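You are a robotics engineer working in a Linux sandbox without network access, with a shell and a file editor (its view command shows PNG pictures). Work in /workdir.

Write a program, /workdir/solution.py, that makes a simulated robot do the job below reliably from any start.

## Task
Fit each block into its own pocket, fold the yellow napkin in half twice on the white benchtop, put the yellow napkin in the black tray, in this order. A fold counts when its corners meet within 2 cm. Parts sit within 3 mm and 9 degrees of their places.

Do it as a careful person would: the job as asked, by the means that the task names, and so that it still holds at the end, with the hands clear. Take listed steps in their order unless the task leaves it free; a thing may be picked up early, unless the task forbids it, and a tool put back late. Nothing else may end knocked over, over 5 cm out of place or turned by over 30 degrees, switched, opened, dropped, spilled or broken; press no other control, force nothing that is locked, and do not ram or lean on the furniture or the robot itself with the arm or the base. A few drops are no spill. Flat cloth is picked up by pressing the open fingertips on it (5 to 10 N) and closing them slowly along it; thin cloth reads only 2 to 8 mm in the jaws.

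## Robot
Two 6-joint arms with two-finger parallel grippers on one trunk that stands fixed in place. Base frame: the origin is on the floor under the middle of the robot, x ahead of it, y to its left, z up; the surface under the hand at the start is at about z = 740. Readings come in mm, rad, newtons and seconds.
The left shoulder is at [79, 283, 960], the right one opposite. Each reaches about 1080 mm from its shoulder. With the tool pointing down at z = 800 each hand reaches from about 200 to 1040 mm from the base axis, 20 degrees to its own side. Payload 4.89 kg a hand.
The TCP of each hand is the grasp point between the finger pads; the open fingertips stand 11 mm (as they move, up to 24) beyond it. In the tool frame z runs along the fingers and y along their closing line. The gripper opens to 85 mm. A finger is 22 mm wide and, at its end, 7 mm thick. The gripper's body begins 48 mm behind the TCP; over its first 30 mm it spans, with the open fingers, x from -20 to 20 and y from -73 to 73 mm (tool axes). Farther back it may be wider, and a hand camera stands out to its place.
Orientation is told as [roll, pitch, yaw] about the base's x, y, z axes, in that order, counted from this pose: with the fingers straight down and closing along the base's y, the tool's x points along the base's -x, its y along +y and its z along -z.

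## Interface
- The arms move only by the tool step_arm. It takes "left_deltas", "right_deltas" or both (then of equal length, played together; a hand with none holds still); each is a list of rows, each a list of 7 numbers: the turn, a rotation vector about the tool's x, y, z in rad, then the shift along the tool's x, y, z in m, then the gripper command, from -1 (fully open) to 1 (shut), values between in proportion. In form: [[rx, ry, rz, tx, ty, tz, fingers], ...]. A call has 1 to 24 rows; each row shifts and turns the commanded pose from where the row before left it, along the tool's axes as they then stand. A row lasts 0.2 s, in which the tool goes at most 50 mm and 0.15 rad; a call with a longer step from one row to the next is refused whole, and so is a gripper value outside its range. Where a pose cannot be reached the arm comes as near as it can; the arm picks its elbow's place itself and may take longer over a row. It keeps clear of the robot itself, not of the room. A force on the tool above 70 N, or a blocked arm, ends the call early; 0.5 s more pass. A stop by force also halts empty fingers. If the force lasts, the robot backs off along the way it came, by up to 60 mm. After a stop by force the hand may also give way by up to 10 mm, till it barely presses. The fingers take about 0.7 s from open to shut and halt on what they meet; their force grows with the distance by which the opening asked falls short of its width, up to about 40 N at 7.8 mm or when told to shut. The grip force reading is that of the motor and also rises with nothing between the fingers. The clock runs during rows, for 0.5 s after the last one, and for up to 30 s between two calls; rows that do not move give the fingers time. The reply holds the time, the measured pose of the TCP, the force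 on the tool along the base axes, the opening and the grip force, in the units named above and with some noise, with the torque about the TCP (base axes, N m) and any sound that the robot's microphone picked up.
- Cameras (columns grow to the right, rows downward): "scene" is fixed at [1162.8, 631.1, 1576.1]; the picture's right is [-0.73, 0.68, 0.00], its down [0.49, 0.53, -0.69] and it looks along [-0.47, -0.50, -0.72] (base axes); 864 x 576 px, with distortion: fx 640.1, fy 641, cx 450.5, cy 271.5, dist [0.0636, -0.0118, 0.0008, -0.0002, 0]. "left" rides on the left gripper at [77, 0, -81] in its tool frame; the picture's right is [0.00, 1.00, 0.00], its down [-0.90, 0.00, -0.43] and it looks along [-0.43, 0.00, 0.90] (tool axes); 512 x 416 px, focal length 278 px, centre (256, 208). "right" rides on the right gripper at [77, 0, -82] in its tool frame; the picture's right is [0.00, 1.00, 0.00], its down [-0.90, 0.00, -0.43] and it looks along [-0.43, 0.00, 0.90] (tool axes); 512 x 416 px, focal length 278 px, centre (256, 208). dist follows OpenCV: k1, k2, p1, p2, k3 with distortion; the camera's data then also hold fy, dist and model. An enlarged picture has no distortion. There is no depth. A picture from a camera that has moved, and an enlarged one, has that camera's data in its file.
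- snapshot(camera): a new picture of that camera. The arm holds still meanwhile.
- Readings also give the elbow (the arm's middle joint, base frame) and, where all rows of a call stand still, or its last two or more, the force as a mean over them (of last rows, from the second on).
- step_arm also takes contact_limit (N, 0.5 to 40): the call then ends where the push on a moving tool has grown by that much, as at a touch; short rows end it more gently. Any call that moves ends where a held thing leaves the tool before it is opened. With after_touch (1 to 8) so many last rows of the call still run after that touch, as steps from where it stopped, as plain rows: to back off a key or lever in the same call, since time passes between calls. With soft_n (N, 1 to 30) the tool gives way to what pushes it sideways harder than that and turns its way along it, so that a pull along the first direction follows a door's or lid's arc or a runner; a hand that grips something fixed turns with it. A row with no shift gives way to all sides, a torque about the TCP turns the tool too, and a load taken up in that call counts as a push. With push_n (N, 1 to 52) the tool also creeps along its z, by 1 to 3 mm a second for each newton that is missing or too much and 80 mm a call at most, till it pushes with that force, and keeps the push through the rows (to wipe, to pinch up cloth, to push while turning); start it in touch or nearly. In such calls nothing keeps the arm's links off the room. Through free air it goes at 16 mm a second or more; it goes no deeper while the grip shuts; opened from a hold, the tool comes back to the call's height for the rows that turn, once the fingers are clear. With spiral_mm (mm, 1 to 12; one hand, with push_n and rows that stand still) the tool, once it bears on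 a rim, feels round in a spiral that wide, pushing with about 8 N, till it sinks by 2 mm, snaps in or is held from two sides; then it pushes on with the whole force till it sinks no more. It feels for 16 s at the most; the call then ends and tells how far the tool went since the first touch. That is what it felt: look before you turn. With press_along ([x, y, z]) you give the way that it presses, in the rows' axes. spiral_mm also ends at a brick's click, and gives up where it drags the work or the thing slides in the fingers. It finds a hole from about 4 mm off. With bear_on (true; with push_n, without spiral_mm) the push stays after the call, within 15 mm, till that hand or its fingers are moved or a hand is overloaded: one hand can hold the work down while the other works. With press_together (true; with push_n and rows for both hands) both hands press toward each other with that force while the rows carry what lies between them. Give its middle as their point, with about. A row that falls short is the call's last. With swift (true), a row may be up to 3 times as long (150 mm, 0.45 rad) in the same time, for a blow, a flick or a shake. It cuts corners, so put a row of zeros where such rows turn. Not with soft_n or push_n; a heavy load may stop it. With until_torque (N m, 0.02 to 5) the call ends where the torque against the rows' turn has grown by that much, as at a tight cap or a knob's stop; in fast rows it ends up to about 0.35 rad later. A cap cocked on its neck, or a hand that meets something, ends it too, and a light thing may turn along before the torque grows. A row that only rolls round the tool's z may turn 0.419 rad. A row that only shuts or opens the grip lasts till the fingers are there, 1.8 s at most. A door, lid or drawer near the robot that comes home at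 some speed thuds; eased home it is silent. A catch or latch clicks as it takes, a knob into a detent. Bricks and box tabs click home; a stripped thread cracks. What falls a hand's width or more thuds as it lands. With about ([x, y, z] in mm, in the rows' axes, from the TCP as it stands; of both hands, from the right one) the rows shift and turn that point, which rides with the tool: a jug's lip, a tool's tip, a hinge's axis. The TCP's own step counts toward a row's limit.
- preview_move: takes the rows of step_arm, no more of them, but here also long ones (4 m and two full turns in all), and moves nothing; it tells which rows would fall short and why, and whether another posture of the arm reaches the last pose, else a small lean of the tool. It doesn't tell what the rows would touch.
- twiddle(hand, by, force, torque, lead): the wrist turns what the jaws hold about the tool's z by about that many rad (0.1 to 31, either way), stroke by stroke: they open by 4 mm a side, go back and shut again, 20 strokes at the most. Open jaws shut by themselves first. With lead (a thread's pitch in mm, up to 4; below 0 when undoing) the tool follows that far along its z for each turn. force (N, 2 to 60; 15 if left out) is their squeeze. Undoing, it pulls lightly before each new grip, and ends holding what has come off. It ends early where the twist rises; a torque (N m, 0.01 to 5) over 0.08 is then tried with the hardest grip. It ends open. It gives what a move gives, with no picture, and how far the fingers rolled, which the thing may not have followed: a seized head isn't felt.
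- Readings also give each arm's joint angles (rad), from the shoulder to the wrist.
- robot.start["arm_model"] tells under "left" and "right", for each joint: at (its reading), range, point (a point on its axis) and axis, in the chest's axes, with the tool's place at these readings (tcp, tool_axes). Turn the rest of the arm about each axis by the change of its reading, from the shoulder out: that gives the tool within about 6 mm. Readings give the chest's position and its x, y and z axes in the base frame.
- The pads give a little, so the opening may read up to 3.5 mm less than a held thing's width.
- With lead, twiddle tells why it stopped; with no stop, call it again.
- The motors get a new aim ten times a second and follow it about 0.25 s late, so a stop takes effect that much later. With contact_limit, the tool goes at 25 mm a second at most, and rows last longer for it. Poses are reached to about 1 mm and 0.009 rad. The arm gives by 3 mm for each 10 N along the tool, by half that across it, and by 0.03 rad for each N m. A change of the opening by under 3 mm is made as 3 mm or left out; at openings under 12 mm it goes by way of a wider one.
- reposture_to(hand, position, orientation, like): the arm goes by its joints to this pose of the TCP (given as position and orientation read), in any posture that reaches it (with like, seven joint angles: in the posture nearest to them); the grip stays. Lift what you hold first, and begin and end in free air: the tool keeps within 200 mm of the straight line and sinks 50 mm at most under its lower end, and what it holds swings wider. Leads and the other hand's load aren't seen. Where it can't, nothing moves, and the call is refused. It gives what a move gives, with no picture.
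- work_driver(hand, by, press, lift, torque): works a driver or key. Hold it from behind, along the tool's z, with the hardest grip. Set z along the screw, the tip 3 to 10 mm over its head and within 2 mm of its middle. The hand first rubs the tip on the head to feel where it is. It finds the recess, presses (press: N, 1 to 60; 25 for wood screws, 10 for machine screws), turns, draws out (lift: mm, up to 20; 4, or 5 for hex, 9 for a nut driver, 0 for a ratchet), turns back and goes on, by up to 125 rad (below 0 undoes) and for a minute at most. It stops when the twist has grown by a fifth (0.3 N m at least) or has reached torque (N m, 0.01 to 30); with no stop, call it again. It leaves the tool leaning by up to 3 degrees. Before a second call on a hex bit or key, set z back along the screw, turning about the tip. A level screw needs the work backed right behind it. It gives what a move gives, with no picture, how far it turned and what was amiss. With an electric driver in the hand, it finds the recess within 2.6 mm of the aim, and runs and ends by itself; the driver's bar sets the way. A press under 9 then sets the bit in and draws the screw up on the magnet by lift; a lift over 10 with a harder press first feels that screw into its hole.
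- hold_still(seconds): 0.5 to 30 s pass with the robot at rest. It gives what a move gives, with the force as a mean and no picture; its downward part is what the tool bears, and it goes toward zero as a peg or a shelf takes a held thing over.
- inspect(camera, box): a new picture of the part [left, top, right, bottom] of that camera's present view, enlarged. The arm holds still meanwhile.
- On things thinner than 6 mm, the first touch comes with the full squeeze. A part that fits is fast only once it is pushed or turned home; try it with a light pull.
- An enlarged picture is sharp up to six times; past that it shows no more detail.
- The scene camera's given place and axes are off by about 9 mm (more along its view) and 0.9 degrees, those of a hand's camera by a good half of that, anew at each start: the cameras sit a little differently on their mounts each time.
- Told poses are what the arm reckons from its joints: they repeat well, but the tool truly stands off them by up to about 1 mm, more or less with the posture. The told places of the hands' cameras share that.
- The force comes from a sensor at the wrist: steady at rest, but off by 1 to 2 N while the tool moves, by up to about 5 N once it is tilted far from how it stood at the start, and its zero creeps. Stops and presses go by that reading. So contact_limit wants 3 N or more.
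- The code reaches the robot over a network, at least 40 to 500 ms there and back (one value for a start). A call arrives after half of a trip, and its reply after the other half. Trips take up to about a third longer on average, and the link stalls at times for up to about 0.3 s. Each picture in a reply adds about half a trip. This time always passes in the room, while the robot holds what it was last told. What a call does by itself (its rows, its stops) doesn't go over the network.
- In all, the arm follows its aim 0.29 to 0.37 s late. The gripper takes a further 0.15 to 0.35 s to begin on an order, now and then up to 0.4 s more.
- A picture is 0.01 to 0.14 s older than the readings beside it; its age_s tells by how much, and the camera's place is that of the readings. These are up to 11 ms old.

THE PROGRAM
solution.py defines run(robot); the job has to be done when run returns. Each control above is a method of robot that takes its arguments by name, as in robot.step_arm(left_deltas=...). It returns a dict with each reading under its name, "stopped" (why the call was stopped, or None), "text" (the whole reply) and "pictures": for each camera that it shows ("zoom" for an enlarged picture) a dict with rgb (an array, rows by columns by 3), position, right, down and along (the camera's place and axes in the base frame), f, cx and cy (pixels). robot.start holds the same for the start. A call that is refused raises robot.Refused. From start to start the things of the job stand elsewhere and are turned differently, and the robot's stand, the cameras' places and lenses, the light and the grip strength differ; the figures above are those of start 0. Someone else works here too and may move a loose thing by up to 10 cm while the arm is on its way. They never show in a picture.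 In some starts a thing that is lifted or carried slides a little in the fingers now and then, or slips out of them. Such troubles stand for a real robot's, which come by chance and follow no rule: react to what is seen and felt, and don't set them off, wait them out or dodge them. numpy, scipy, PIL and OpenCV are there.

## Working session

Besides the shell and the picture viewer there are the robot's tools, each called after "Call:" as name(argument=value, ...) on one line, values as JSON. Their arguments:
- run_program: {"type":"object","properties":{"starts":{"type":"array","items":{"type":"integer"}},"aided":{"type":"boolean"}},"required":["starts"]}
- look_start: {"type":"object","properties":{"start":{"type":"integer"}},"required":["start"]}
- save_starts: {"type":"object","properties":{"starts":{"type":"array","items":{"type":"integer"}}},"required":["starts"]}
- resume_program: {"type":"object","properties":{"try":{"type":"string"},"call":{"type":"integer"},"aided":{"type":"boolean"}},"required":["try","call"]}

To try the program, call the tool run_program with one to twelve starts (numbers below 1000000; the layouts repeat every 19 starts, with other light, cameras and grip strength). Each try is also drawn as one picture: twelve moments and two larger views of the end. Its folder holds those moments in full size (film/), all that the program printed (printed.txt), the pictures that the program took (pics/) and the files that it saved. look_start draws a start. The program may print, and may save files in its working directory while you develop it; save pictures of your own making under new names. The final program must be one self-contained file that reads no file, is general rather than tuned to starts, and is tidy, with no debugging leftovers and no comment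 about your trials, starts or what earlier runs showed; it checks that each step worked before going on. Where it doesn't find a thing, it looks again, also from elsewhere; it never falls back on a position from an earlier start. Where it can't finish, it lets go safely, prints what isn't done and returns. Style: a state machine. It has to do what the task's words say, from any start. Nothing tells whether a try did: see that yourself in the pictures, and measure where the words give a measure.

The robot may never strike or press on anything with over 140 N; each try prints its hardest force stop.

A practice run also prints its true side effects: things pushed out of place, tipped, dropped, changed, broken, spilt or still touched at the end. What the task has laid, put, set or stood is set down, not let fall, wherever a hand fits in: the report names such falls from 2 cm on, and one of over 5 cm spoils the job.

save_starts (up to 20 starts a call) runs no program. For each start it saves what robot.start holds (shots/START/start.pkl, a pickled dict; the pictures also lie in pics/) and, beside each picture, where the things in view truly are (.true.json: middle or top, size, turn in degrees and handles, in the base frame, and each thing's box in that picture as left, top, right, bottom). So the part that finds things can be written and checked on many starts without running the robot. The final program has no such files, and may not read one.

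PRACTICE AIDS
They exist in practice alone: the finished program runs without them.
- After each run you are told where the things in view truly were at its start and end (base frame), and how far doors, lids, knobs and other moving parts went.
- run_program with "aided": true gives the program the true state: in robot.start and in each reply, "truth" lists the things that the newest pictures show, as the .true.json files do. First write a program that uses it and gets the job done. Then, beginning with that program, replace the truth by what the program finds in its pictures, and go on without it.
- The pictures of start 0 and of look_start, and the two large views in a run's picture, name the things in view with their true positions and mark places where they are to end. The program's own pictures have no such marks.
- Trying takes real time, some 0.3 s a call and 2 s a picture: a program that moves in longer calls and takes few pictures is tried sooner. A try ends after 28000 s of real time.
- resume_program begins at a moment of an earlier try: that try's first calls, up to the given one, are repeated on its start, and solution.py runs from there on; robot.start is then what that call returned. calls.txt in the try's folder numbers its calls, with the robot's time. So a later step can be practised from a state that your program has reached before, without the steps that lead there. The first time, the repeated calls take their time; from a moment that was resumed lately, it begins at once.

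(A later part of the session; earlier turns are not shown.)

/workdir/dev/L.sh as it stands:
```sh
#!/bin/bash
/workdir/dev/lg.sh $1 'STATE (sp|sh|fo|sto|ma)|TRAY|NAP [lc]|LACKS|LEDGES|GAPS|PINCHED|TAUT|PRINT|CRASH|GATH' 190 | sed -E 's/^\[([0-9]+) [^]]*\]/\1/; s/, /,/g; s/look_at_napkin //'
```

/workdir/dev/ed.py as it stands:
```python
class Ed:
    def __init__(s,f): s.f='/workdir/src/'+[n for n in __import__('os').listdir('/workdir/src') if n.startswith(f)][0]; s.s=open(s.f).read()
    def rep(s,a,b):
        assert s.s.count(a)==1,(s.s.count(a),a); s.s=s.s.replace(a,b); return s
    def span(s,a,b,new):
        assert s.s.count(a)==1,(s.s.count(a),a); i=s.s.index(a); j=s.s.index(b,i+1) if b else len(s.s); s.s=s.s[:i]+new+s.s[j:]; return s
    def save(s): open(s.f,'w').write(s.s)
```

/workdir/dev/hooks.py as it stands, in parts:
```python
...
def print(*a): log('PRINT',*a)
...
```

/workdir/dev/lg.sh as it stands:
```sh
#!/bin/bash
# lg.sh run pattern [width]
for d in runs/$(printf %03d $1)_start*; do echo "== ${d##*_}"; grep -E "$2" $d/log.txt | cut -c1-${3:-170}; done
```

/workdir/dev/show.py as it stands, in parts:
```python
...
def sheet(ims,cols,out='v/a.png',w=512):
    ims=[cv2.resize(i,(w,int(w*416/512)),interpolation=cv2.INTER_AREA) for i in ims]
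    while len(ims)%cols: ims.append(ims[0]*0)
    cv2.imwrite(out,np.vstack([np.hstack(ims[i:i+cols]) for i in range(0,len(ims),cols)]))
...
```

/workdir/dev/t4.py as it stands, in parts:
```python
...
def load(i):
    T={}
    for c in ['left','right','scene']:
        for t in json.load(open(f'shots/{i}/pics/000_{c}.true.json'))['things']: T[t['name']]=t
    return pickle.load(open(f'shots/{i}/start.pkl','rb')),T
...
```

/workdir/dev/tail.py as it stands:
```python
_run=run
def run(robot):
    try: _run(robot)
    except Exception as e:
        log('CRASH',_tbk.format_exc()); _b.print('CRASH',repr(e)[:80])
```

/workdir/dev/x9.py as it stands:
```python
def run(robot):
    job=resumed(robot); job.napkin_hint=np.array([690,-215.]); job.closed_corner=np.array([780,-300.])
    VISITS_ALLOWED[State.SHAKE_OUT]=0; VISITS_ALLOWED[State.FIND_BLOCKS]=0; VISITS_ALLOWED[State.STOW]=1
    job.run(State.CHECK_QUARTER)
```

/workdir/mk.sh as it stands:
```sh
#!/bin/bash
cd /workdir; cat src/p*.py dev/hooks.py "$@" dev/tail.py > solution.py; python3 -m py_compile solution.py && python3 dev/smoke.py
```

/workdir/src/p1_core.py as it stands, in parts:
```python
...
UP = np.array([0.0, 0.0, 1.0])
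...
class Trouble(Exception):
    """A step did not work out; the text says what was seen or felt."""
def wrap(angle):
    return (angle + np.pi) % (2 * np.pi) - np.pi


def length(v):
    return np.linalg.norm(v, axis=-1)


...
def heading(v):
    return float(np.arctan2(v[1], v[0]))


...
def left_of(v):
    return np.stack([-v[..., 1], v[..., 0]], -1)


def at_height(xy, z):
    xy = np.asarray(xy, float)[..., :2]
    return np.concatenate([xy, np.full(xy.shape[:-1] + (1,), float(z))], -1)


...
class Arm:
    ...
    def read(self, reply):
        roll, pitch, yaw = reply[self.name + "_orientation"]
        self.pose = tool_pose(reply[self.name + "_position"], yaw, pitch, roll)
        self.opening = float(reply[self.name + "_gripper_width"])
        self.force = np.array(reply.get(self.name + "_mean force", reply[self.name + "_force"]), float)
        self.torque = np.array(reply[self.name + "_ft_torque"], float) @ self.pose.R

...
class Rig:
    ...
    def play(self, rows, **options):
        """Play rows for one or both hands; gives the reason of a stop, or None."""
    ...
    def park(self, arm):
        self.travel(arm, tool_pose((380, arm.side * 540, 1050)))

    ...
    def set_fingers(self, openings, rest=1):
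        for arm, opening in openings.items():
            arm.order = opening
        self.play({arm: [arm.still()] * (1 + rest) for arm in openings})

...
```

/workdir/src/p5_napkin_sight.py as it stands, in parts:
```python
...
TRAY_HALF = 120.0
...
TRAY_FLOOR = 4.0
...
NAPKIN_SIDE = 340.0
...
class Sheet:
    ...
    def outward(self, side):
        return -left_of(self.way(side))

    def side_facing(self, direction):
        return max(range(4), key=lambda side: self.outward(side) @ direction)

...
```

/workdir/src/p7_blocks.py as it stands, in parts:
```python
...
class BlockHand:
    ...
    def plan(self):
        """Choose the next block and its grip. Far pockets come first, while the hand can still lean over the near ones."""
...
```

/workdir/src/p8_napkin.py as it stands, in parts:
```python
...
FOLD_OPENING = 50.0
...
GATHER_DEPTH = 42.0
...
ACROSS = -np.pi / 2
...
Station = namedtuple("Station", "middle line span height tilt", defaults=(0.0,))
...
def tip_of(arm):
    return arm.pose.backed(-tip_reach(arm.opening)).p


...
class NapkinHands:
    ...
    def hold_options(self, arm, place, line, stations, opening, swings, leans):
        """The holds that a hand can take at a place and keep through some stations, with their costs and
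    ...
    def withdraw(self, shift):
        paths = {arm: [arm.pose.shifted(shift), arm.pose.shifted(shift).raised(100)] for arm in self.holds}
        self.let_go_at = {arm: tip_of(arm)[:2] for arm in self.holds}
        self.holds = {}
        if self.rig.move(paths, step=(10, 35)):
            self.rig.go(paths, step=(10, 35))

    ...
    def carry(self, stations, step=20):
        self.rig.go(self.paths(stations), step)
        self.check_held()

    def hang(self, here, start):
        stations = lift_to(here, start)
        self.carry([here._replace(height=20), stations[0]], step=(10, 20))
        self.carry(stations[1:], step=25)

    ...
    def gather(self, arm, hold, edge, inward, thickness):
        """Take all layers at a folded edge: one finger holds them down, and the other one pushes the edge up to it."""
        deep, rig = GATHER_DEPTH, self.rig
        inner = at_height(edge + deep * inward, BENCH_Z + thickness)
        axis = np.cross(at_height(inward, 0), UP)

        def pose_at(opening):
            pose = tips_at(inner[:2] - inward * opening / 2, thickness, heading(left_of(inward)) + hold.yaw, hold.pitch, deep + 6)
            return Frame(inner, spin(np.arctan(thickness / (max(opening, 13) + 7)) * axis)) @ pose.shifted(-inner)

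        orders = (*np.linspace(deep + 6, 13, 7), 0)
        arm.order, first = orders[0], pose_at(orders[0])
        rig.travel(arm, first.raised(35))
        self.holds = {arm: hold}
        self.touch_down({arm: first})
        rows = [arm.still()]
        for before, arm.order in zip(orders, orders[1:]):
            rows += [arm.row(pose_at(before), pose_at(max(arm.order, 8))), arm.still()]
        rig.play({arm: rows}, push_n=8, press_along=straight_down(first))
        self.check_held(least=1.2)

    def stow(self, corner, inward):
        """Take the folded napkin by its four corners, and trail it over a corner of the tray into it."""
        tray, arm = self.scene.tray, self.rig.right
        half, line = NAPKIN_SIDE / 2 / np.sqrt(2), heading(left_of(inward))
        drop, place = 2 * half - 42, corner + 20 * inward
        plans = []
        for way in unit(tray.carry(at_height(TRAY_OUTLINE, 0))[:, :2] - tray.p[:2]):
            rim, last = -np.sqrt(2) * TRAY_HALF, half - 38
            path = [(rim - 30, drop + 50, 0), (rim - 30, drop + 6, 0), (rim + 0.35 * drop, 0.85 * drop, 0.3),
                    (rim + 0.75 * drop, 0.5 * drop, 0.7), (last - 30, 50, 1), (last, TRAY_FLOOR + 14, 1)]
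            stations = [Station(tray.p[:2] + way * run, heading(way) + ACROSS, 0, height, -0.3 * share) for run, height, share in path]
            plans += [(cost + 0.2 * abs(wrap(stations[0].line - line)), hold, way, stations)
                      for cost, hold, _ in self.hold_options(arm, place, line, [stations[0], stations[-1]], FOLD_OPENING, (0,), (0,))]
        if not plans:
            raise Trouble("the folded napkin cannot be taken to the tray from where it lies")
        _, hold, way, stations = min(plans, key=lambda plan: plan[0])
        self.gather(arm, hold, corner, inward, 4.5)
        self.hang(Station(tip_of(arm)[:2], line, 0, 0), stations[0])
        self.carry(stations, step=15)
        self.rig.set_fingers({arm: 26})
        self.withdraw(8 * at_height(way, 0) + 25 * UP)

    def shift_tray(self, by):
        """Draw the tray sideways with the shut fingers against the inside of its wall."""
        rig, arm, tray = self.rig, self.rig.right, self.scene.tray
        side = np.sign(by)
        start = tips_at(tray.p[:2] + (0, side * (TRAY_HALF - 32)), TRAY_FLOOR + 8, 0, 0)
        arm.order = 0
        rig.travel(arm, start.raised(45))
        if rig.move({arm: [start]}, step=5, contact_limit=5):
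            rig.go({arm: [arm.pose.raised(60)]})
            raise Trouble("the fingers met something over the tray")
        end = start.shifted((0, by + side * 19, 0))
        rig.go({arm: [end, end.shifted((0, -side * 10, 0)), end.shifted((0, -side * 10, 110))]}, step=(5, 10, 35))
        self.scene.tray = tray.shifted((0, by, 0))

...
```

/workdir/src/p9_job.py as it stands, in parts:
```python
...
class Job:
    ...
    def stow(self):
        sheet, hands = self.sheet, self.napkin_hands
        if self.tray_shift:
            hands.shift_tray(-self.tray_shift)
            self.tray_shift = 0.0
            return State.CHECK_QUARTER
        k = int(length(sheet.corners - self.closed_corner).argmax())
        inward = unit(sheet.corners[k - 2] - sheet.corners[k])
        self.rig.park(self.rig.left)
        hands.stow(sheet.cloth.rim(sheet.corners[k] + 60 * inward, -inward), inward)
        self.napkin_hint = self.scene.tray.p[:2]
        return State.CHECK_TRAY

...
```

Call:
resume_program(try="035_start15", call=373, aided=true)

```text
start 15: the program ran to its end; ended at 760 s after 26 calls; force stops 0; side effects: none; picture: runs/040_start15/film.png
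truly, at the start (base frame, mm): block board middle [955.0, 77.0, 750.0], turned 40.0 degrees; square block middle [925.0, 253.0, 761.0], turned 166.0 degrees; round block middle [708.0, 32.0, 761.0], turned -103.0 degrees; hexagonal block middle [652.0, -49.0, 761.0], turned -45.0 degrees; triangular block middle [817.0, 362.0, 761.0], turned 133.0 degrees; oblong block middle [677.0, 112.0, 761.0], turned -30.0 degrees; half-round block middle [810.0, 13.0, 761.0], turned -86.0 degrees; pentagonal block middle [741.0, 303.0, 761.0], turned 18.0 degrees; oval block middle [792.0, 108.0, 761.0], turned -159.0 degrees; trapezoid block middle [647.0, 395.0, 761.0], turned -75.0 degrees; yellow napkin middle [818.0, -199.0, 760.0], its own corners [[808.0, -108.0, 741.0], [742.0, -179.0, 741.0], [819.0, -292.0, 741.0], [905.0, -139.0, 741.0]], 27% lying open; white benchtop top [925.0, -150.0, 740.0], turned -90.0 degrees; kit tray top [770.0, -485.0, 744.0], turned -90.0 degrees; black tray middle [770.0, -485.0, 755.0], turned -90.0 degrees
truly, at the end (base frame, mm): block board middle [955.0, 77.0, 750.0], turned 40.0 degrees; square block middle [877.0, 84.0, 768.0], turned 129.0 degrees; round block middle [919.0, 119.0, 768.0], turned -95.0 degrees; hexagonal block middle [962.0, 155.0, 768.0], turned -21.0 degrees; triangular block middle [910.0, 37.0, 768.0], turned 160.0 degrees; oblong block middle [955.0, 77.0, 768.0], turned 39.0 degrees; half-round block middle [997.0, 114.0, 768.0], turned 40.0 degrees; pentagonal block middle [948.0, 0.0, 768.0], turned -33.0 degrees; oval block middle [990.0, 34.0, 768.0], turned -141.0 degrees; trapezoid block middle [1034.0, 69.0, 768.0], turned 40.0 degrees; yellow napkin middle [819.0, -493.0, 755.0], its own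 corners [[936.0, -432.0, 741.0], [894.0, -521.0, 758.0], [707.0, -397.0, 760.0], [704.0, -402.0, 745.0]], 35% lying open; white benchtop top [925.0, -150.0, 740.0], turned -90.0 degrees; kit tray top [771.0, -486.0, 744.0], turned -90.0 degrees; black tray middle [771.0, -486.0, 755.0], turned -90.0 degrees
```

```bash
cd /workdir; dev/L.sh 40;  python3 dev/sh.py 4 400 40_15 s_check_q,p_stow,h_stow,s_check_tray
```

```text
== start15
4 NAP check_quarter [[603,-154,742],[620,-142,741],[614,-140,755],[615,-138,747]] open 0.27 top 756.0
4 GAPS check_quarter [20,22,20,15,8,8] MAX 22
5 STATE stow 
9 GATHERED 3.0
21 NAP check_tray [[936,-432,741],[894,-521,758],[707,-397,760],[704,-402,745]] open 0.35 top 787.0
21 TRAY [[-110,-73],[141,-134],[207,12],[-59,92]] [[-108,-63,14],[62,-105,28],[165,54,1],[-64,89,20]]
21 GAPS check_tray [99,232,233,224,224,16] MAX 234
22 PRINT Gave up at SHAKE_OUT: the napkin is not in the tray,folded twice.
```

View /workdir/v/a.png

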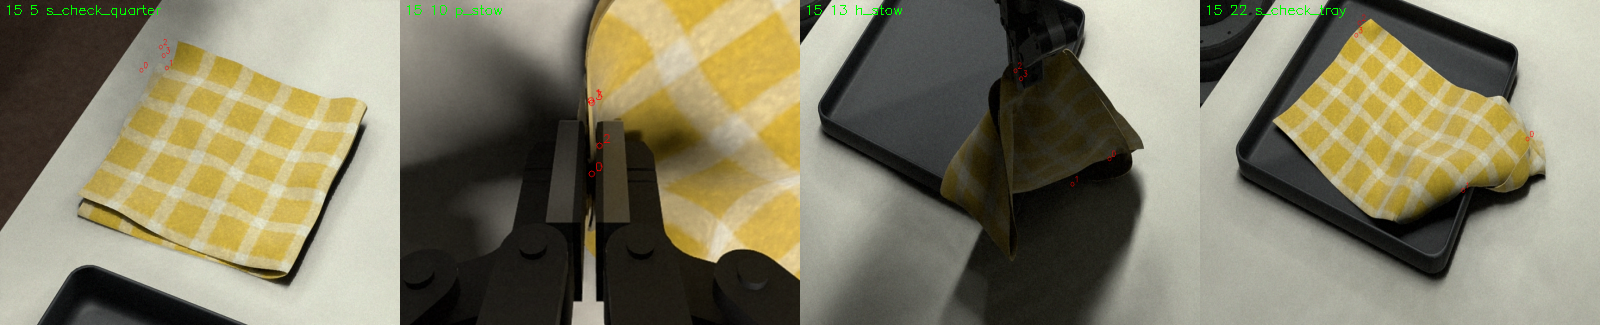

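```bash
cd /workdir; grep -B4 GATHERED runs/040_start15/log.txt | cut -c1-230; for s in 7 9 11 4; do grep -B3 GATHERED runs/037_start$s/log.txt | sed -E 's/.*(r p.*w[0-9.]+).*/\1/'; done; cat > /tmp/v.py <<'E'
exec(open('dev/common.py').read())
for n in (10,13):
    k=pickle.load(open(f'runs/040_start15/k/{n:03d}.pkl','rb')); print([t['own_corners'] for t in k['truth'] if 'own_corners' in t],k['reply']['right_position'])
E
python3 /tmp/v.py
```

```text
[6 717s/32]   step_arm 20  l p[376.6, 538.6, 1052.0] a[0.002, 0.004, 0.002] f[-0.4, 1.0, -0.4] t0.03 w85.1 stops so far: 1, the hardest at 70 N
[7 723s/38]   step_arm 21  r p[626.0, -159.3, 799.8] a[-2.311, 0.004, 0.081] f[0.5, -0.6, 0.2] t0.11 w48.1 stops so far: 1, the hardest at 70 N
[8 725s/47]   step_arm 10 {'contact_limit': 4} r p[626.7, -160.1, 764.6] a[-2.309, 0.005, 0.079] f[0.4, -0.6, 1.6] t0.09 w48.1 stops so far: 1, the hardest at 70 N stopped in row 10 (right hand): the force on the tool changed by a
[9 729s/66]   step_arm 15 {'push_n': 8, 'press_along': [-4.178039460279487e-18, -0.08154569487722073, 0.9966696040549201]} r p[638.6, -171.3, 765.8] a[-2.309, 0.003, 0.223] f[-1.2, 0.6, 6.6] t0.01 w3.0 stops so far: 1, the hardest
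[9 729s/66] GATHERED 3.0
r p[669.6, -194.0, 797.3] a[0.869, -0.002, 0.087] f[1.1, 0.5, 0.6] t-0.07 w48.3
r p[669.1, -195.1, 762.7] a[0.869, 0.002, 0.077] f[0.4, 0.7, 0.3] t0.02 w48.3
r p[656.9, -184.2, 764.3] a[0.876, -0.002, 0.215] f[1.5, -0.3, 6.2] t-0.11 w1.9
[288 509s/792] GATHERED 1.9
--
r p[657.6, -195.4, 798.0] a[0.756, -0.0, 0.082] f[0.9, 0.5, -0.1] t-0.04 w48.3
r p[658.3, -195.8, 762.9] a[0.756, -0.0, 0.08] f[-0.4, 1.1, 1.4] t0.03 w48.3
r p[648.3, -184.6, 764.7] a[0.754, -0.002, 0.22] f[3.6, -0.9, 5.3] t-0.01 w4.9
[461 910s/1692] GATHERED 4.9
r p[619.2, -94.6, 797.4] a[0.874, -0.0, 0.083] f[-0.1, -0.4, 0.3] t-0.00 w48.8
r p[619.2, -93.9, 763.6] a[0.874, -0.0, 0.08] f[-0.9, 0.2, 1.6] t0.05 w48.4
r p[606.9, -83.3, 764.7] a[0.874, -0.004, 0.218] f[-0.8, -1.6, 6.6] t-0.07 w2.3
[299 539s/1002] GATHERED 2.3
--
r p[604.3, -96.7, 797.8] a[0.81, -0.003, 0.08] f[0.0, -0.2, 0.3] t-0.02 w48.0
r p[604.5, -96.7, 763.4] a[0.808, -0.004, 0.079] f[-0.1, 0.6, 1.9] t-0.01 w48.0
r p[593.4, -86.0, 765.1] a[0.808, -0.0, 0.215] f[0.6, -3.0, 7.8] t0.09 w5.5
[428 867s/1809] GATHERED 5.5
r p[753.3, -79.8, 796.8] a[0.784, 0.003, 0.079] f[-0.4, 0.4, 0.0] t0.09 w48.0
r p[755.0, -80.1, 764.0] a[0.784, 0.002, 0.077] f[-0.6, 0.5, 0.8] t0.03 w48.0
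r p[743.9, -68.2, 766.1] a[0.782, -0.002, 0.218] f[0.6, -0.8, 6.6] t-0.04 w4.8
[310 667s/970] GATHERED 4.8
r p[611.5, -68.5, 798.3] a[0.84, 0.002, 0.08] f[0.8, 0.1, -1.0] t-0.09 w48.5
r p[613.2, -68.9, 763.6] a[0.84, 0.002, 0.078] f[0.9, 0.1, 0.4] t-0.15 w48.5
r p[601.6, -57.9, 765.2] a[0.838, -0.007, 0.227] f[2.4, -1.3, 5.8] t-0.23 w4.8
[345 740s/1289] GATHERED 4.8
[[[632.0, -182.0, 741.0], [647.0, -166.0, 740.0], [643.0, -170.0, 751.0], [647.0, -166.0, 741.0]]] [638.6, -171.3, 765.8]
[[[972.0, -488.0, 741.0], [943.0, -528.0, 741.0], [912.0, -624.0, 997.0], [914.0, -617.0, 982.0]]] [908.2, -626.1, 1012.5]
```

```bash
cd /workdir
cat > /tmp/e.py <<'E'
exec(open('dev/ed.py').read())
e=Ed('p8')
e.span("    def stow(self, corner, inward):","    def shift_tray",'''    def stow(self, edge, inward):
        """Take the folded napkin by the middle of its second fold, and trail it over a wall of the tray into it."""
        tray, arm = self.scene.tray, self.rig.right
        line, drop = heading(left_of(inward)), NAPKIN_SIDE / 2 + 5 - GATHER_DEPTH
        rim, last = -TRAY_HALF, TRAY_HALF - 20 - GATHER_DEPTH
        path = [(rim - 30, drop + 50, 0), (rim - 30, drop + 10, 0), (rim + 0.35 * drop, 0.9 * drop, 0.3),
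                (rim + 0.75 * drop, 0.6 * drop, 0.7), (last - 30, 50, 1), (last, TRAY_FLOOR + 14, 1)]
        plans = []
        for way in map(towards, tray.yaw + np.arange(4) * np.pi / 2):
            stations = [Station(tray.p[:2] + way * run, heading(way) + ACROSS, 0, height, -0.3 * share) for run, height, share in path]
            options = self.hold_options(arm, edge + 20 * inward, line, [stations[0], stations[-1]], FOLD_OPENING, (0,), (0,))
            plans += [(cost + abs(wrap(stations[0].line - line)), hold, way, stations) for cost, hold, _ in options]
        if not plans:
            raise Trouble("the folded napkin cannot be taken to the tray from where it lies")
        _, hold, way, stations = min(plans, key=lambda plan: plan[0])
        self.gather(arm, hold, edge, inward, 2.0)
        self.hang(Station(tip_of(arm)[:2], line, 0, 0), stations[0])
        self.carry(stations, step=15)
        self.rig.set_fingers({arm: 26})
        self.withdraw(8 * at_height(way, 0) + 25 * UP)

''')
e.rep("rig.play({arm: rows}, push_n=8,","rig.play({arm: rows}, push_n=10,")
e.save()
e=Ed('p9')
e.span("        k = int(length(sheet.corners - self.closed_corner)","        self.napkin_hint = self.scene.tray.p[:2]",'''        outward = sheet.outward(sheet.side_facing((1, 0)))
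        self.rig.park(self.rig.left)
        hands.stow(sheet.cloth.rim(sheet.corners.mean(0), outward), -outward)
''')
e.save()
E
python3 /tmp/e.py; ./mk.sh dev/resume.py dev/x9.py
```

```text
smoke ok
```

Call:
resume_program(try="035_start15", call=373, aided=true)

```text
start 15: the program ran to its end; ended at 753 s after 25 calls; force stops 0; side effects: none; picture: runs/041_start15/film.png
truly, at the start (base frame, mm): block board middle [955.0, 77.0, 750.0], turned 40.0 degrees; square block middle [925.0, 253.0, 761.0], turned 166.0 degrees; round block middle [708.0, 32.0, 761.0], turned -103.0 degrees; hexagonal block middle [652.0, -49.0, 761.0], turned -45.0 degrees; triangular block middle [817.0, 362.0, 761.0], turned 133.0 degrees; oblong block middle [677.0, 112.0, 761.0], turned -30.0 degrees; half-round block middle [810.0, 13.0, 761.0], turned -86.0 degrees; pentagonal block middle [741.0, 303.0, 761.0], turned 18.0 degrees; oval block middle [792.0, 108.0, 761.0], turned -159.0 degrees; trapezoid block middle [647.0, 395.0, 761.0], turned -75.0 degrees; yellow napkin middle [818.0, -199.0, 760.0], its own corners [[808.0, -108.0, 741.0], [742.0, -179.0, 741.0], [819.0, -292.0, 741.0], [905.0, -139.0, 741.0]], 27% lying open; white benchtop top [925.0, -150.0, 740.0], turned -90.0 degrees; kit tray top [770.0, -485.0, 744.0], turned -90.0 degrees; black tray middle [770.0, -485.0, 755.0], turned -90.0 degrees
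truly, at the end (base frame, mm): block board middle [955.0, 77.0, 750.0], turned 40.0 degrees; square block middle [877.0, 84.0, 768.0], turned 129.0 degrees; round block middle [919.0, 119.0, 768.0], turned -95.0 degrees; hexagonal block middle [962.0, 155.0, 768.0], turned -21.0 degrees; triangular block middle [910.0, 37.0, 768.0], turned 160.0 degrees; oblong block middle [955.0, 77.0, 768.0], turned 39.0 degrees; half-round block middle [997.0, 114.0, 768.0], turned 40.0 degrees; pentagonal block middle [948.0, 0.0, 768.0], turned -33.0 degrees; oval block middle [990.0, 34.0, 768.0], turned -141.0 degrees; trapezoid block middle [1034.0, 69.0, 768.0], turned 40.0 degrees; yellow napkin middle [769.0, -483.0, 749.0], its own corners [[689.0, -403.0, 745.0], [688.0, -441.0, 745.0], [711.0, -393.0, 753.0], [690.0, -401.0, 745.0]], 25% lying open; white benchtop top [925.0, -150.0, 740.0], turned -90.0 degrees; kit tray top [771.0, -486.0, 744.0], turned -90.0 degrees; black tray middle [771.0, -486.0, 755.0], turned -90.0 degrees
```

```bash
cd /workdir; dev/L.sh 41;  python3 dev/sh.py 3 440 41_15 p_stow,h_stow,s_check_tray x
```

```text
== start15
4 NAP check_quarter [[603,-154,742],[620,-142,741],[614,-140,755],[615,-138,747]] open 0.27 top 756.0
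4 GAPS check_quarter [20,22,20,15,8,8] MAX 22
5 STATE stow 
9 GATHERED 5.5
20 NAP check_tray [[689,-403,745],[688,-441,745],[711,-393,753],[690,-401,745]] open 0.25 top 776.0
20 TRAY [[-82,-98],[87,-93],[104,67],[-77,93]] [[-82,83,5],[-85,-79,13],[80,-83,5],[79,69,6]]
20 GAPS check_tray [38,25,2,53,40,23] MAX 54
21 PRINT Done.
```

View /workdir/v/a.png

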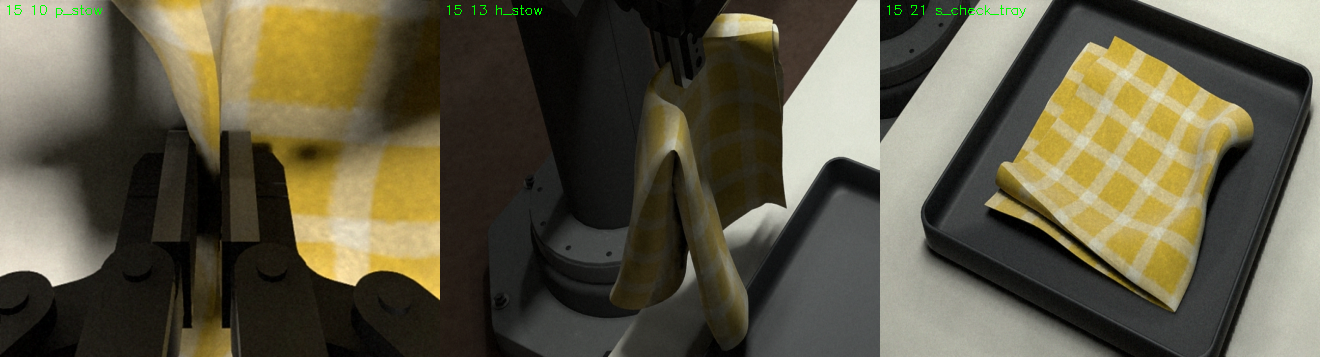

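```bash
cd /workdir; wc -l src/*.py; ls dev runs | head -150
```

```text
   485 src/p1_core.py
    78 src/p2_parts.py
   350 src/p3_sight.py
   103 src/p4_grips.py
   266 src/p5_napkin_sight.py
   193 src/p6_survey.py
   178 src/p7_blocks.py
   446 src/p8_napkin.py
   227 src/p9_job.py
  2326 total
dev:
L.sh
a1.py
c.sh
common.py
e1.py
e2.py
e3.py
ed.py
hooks.py
last.py
lg.sh
mini.py
moves.py
n1.py
n2.py
nh.py
ph.py
pv.py
res.py
resume.py
sh.py
show.py
smoke.py
t1.py
t2.py
t3.py
t4.py
t5.py
t6.py
t7.py
t8.py
t9.py
tail.py
u1.py
u2.py
u3.py
u3b.py
u4.py
u5.py
u6.py
u7.py
v1.py
v2.py
v3.py
v4.py
v5.py
var.py
w1.py
w2.py
w3.py
x1.py
x2.py
x3.py
x4.py
x5.py
x6.py
x7.py
x8.py
x9.py
xh.py
y1.py
y2.py
y3.py
z1.py

runs:
002_start0
003_start13
003_start3
003_start5
003_start8
004_start0
004_start11
004_start15
004_start4
004_start5
005_start1
005_start10
005_start12
005_start13
005_start18
005_start5
005_start8
006_start0
006_start10
006_start12
006_start14
006_start16
006_start2
006_start4
006_start7
006_start8
006_start9
007_start11
007_start15
007_start16
007_start19
007_start22
007_start24
007_start27
007_start33
007_start39
007_start44
007_start48
007_start55
008_start15
009_start15
010_start15
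011_start15
012_start15
013_start15
014_start15
015_start15
016_start15
017_start15
018_start15
019_start15
020_start15
021_start15
022_start15
023_start15
024_start15
025_start15
026_start15
027_start15
028_start15
029_start15
030_start15
031_start15
032_start15
033_start15
034_start15
035_start15
036_start15
037_start0
037_start1
037_start10
037_start11
037_start2
037_start3
037_start4
037_start5
037_start6
037_start7
037_start8
037_start9
038_start15
039_start15
040_start15
```

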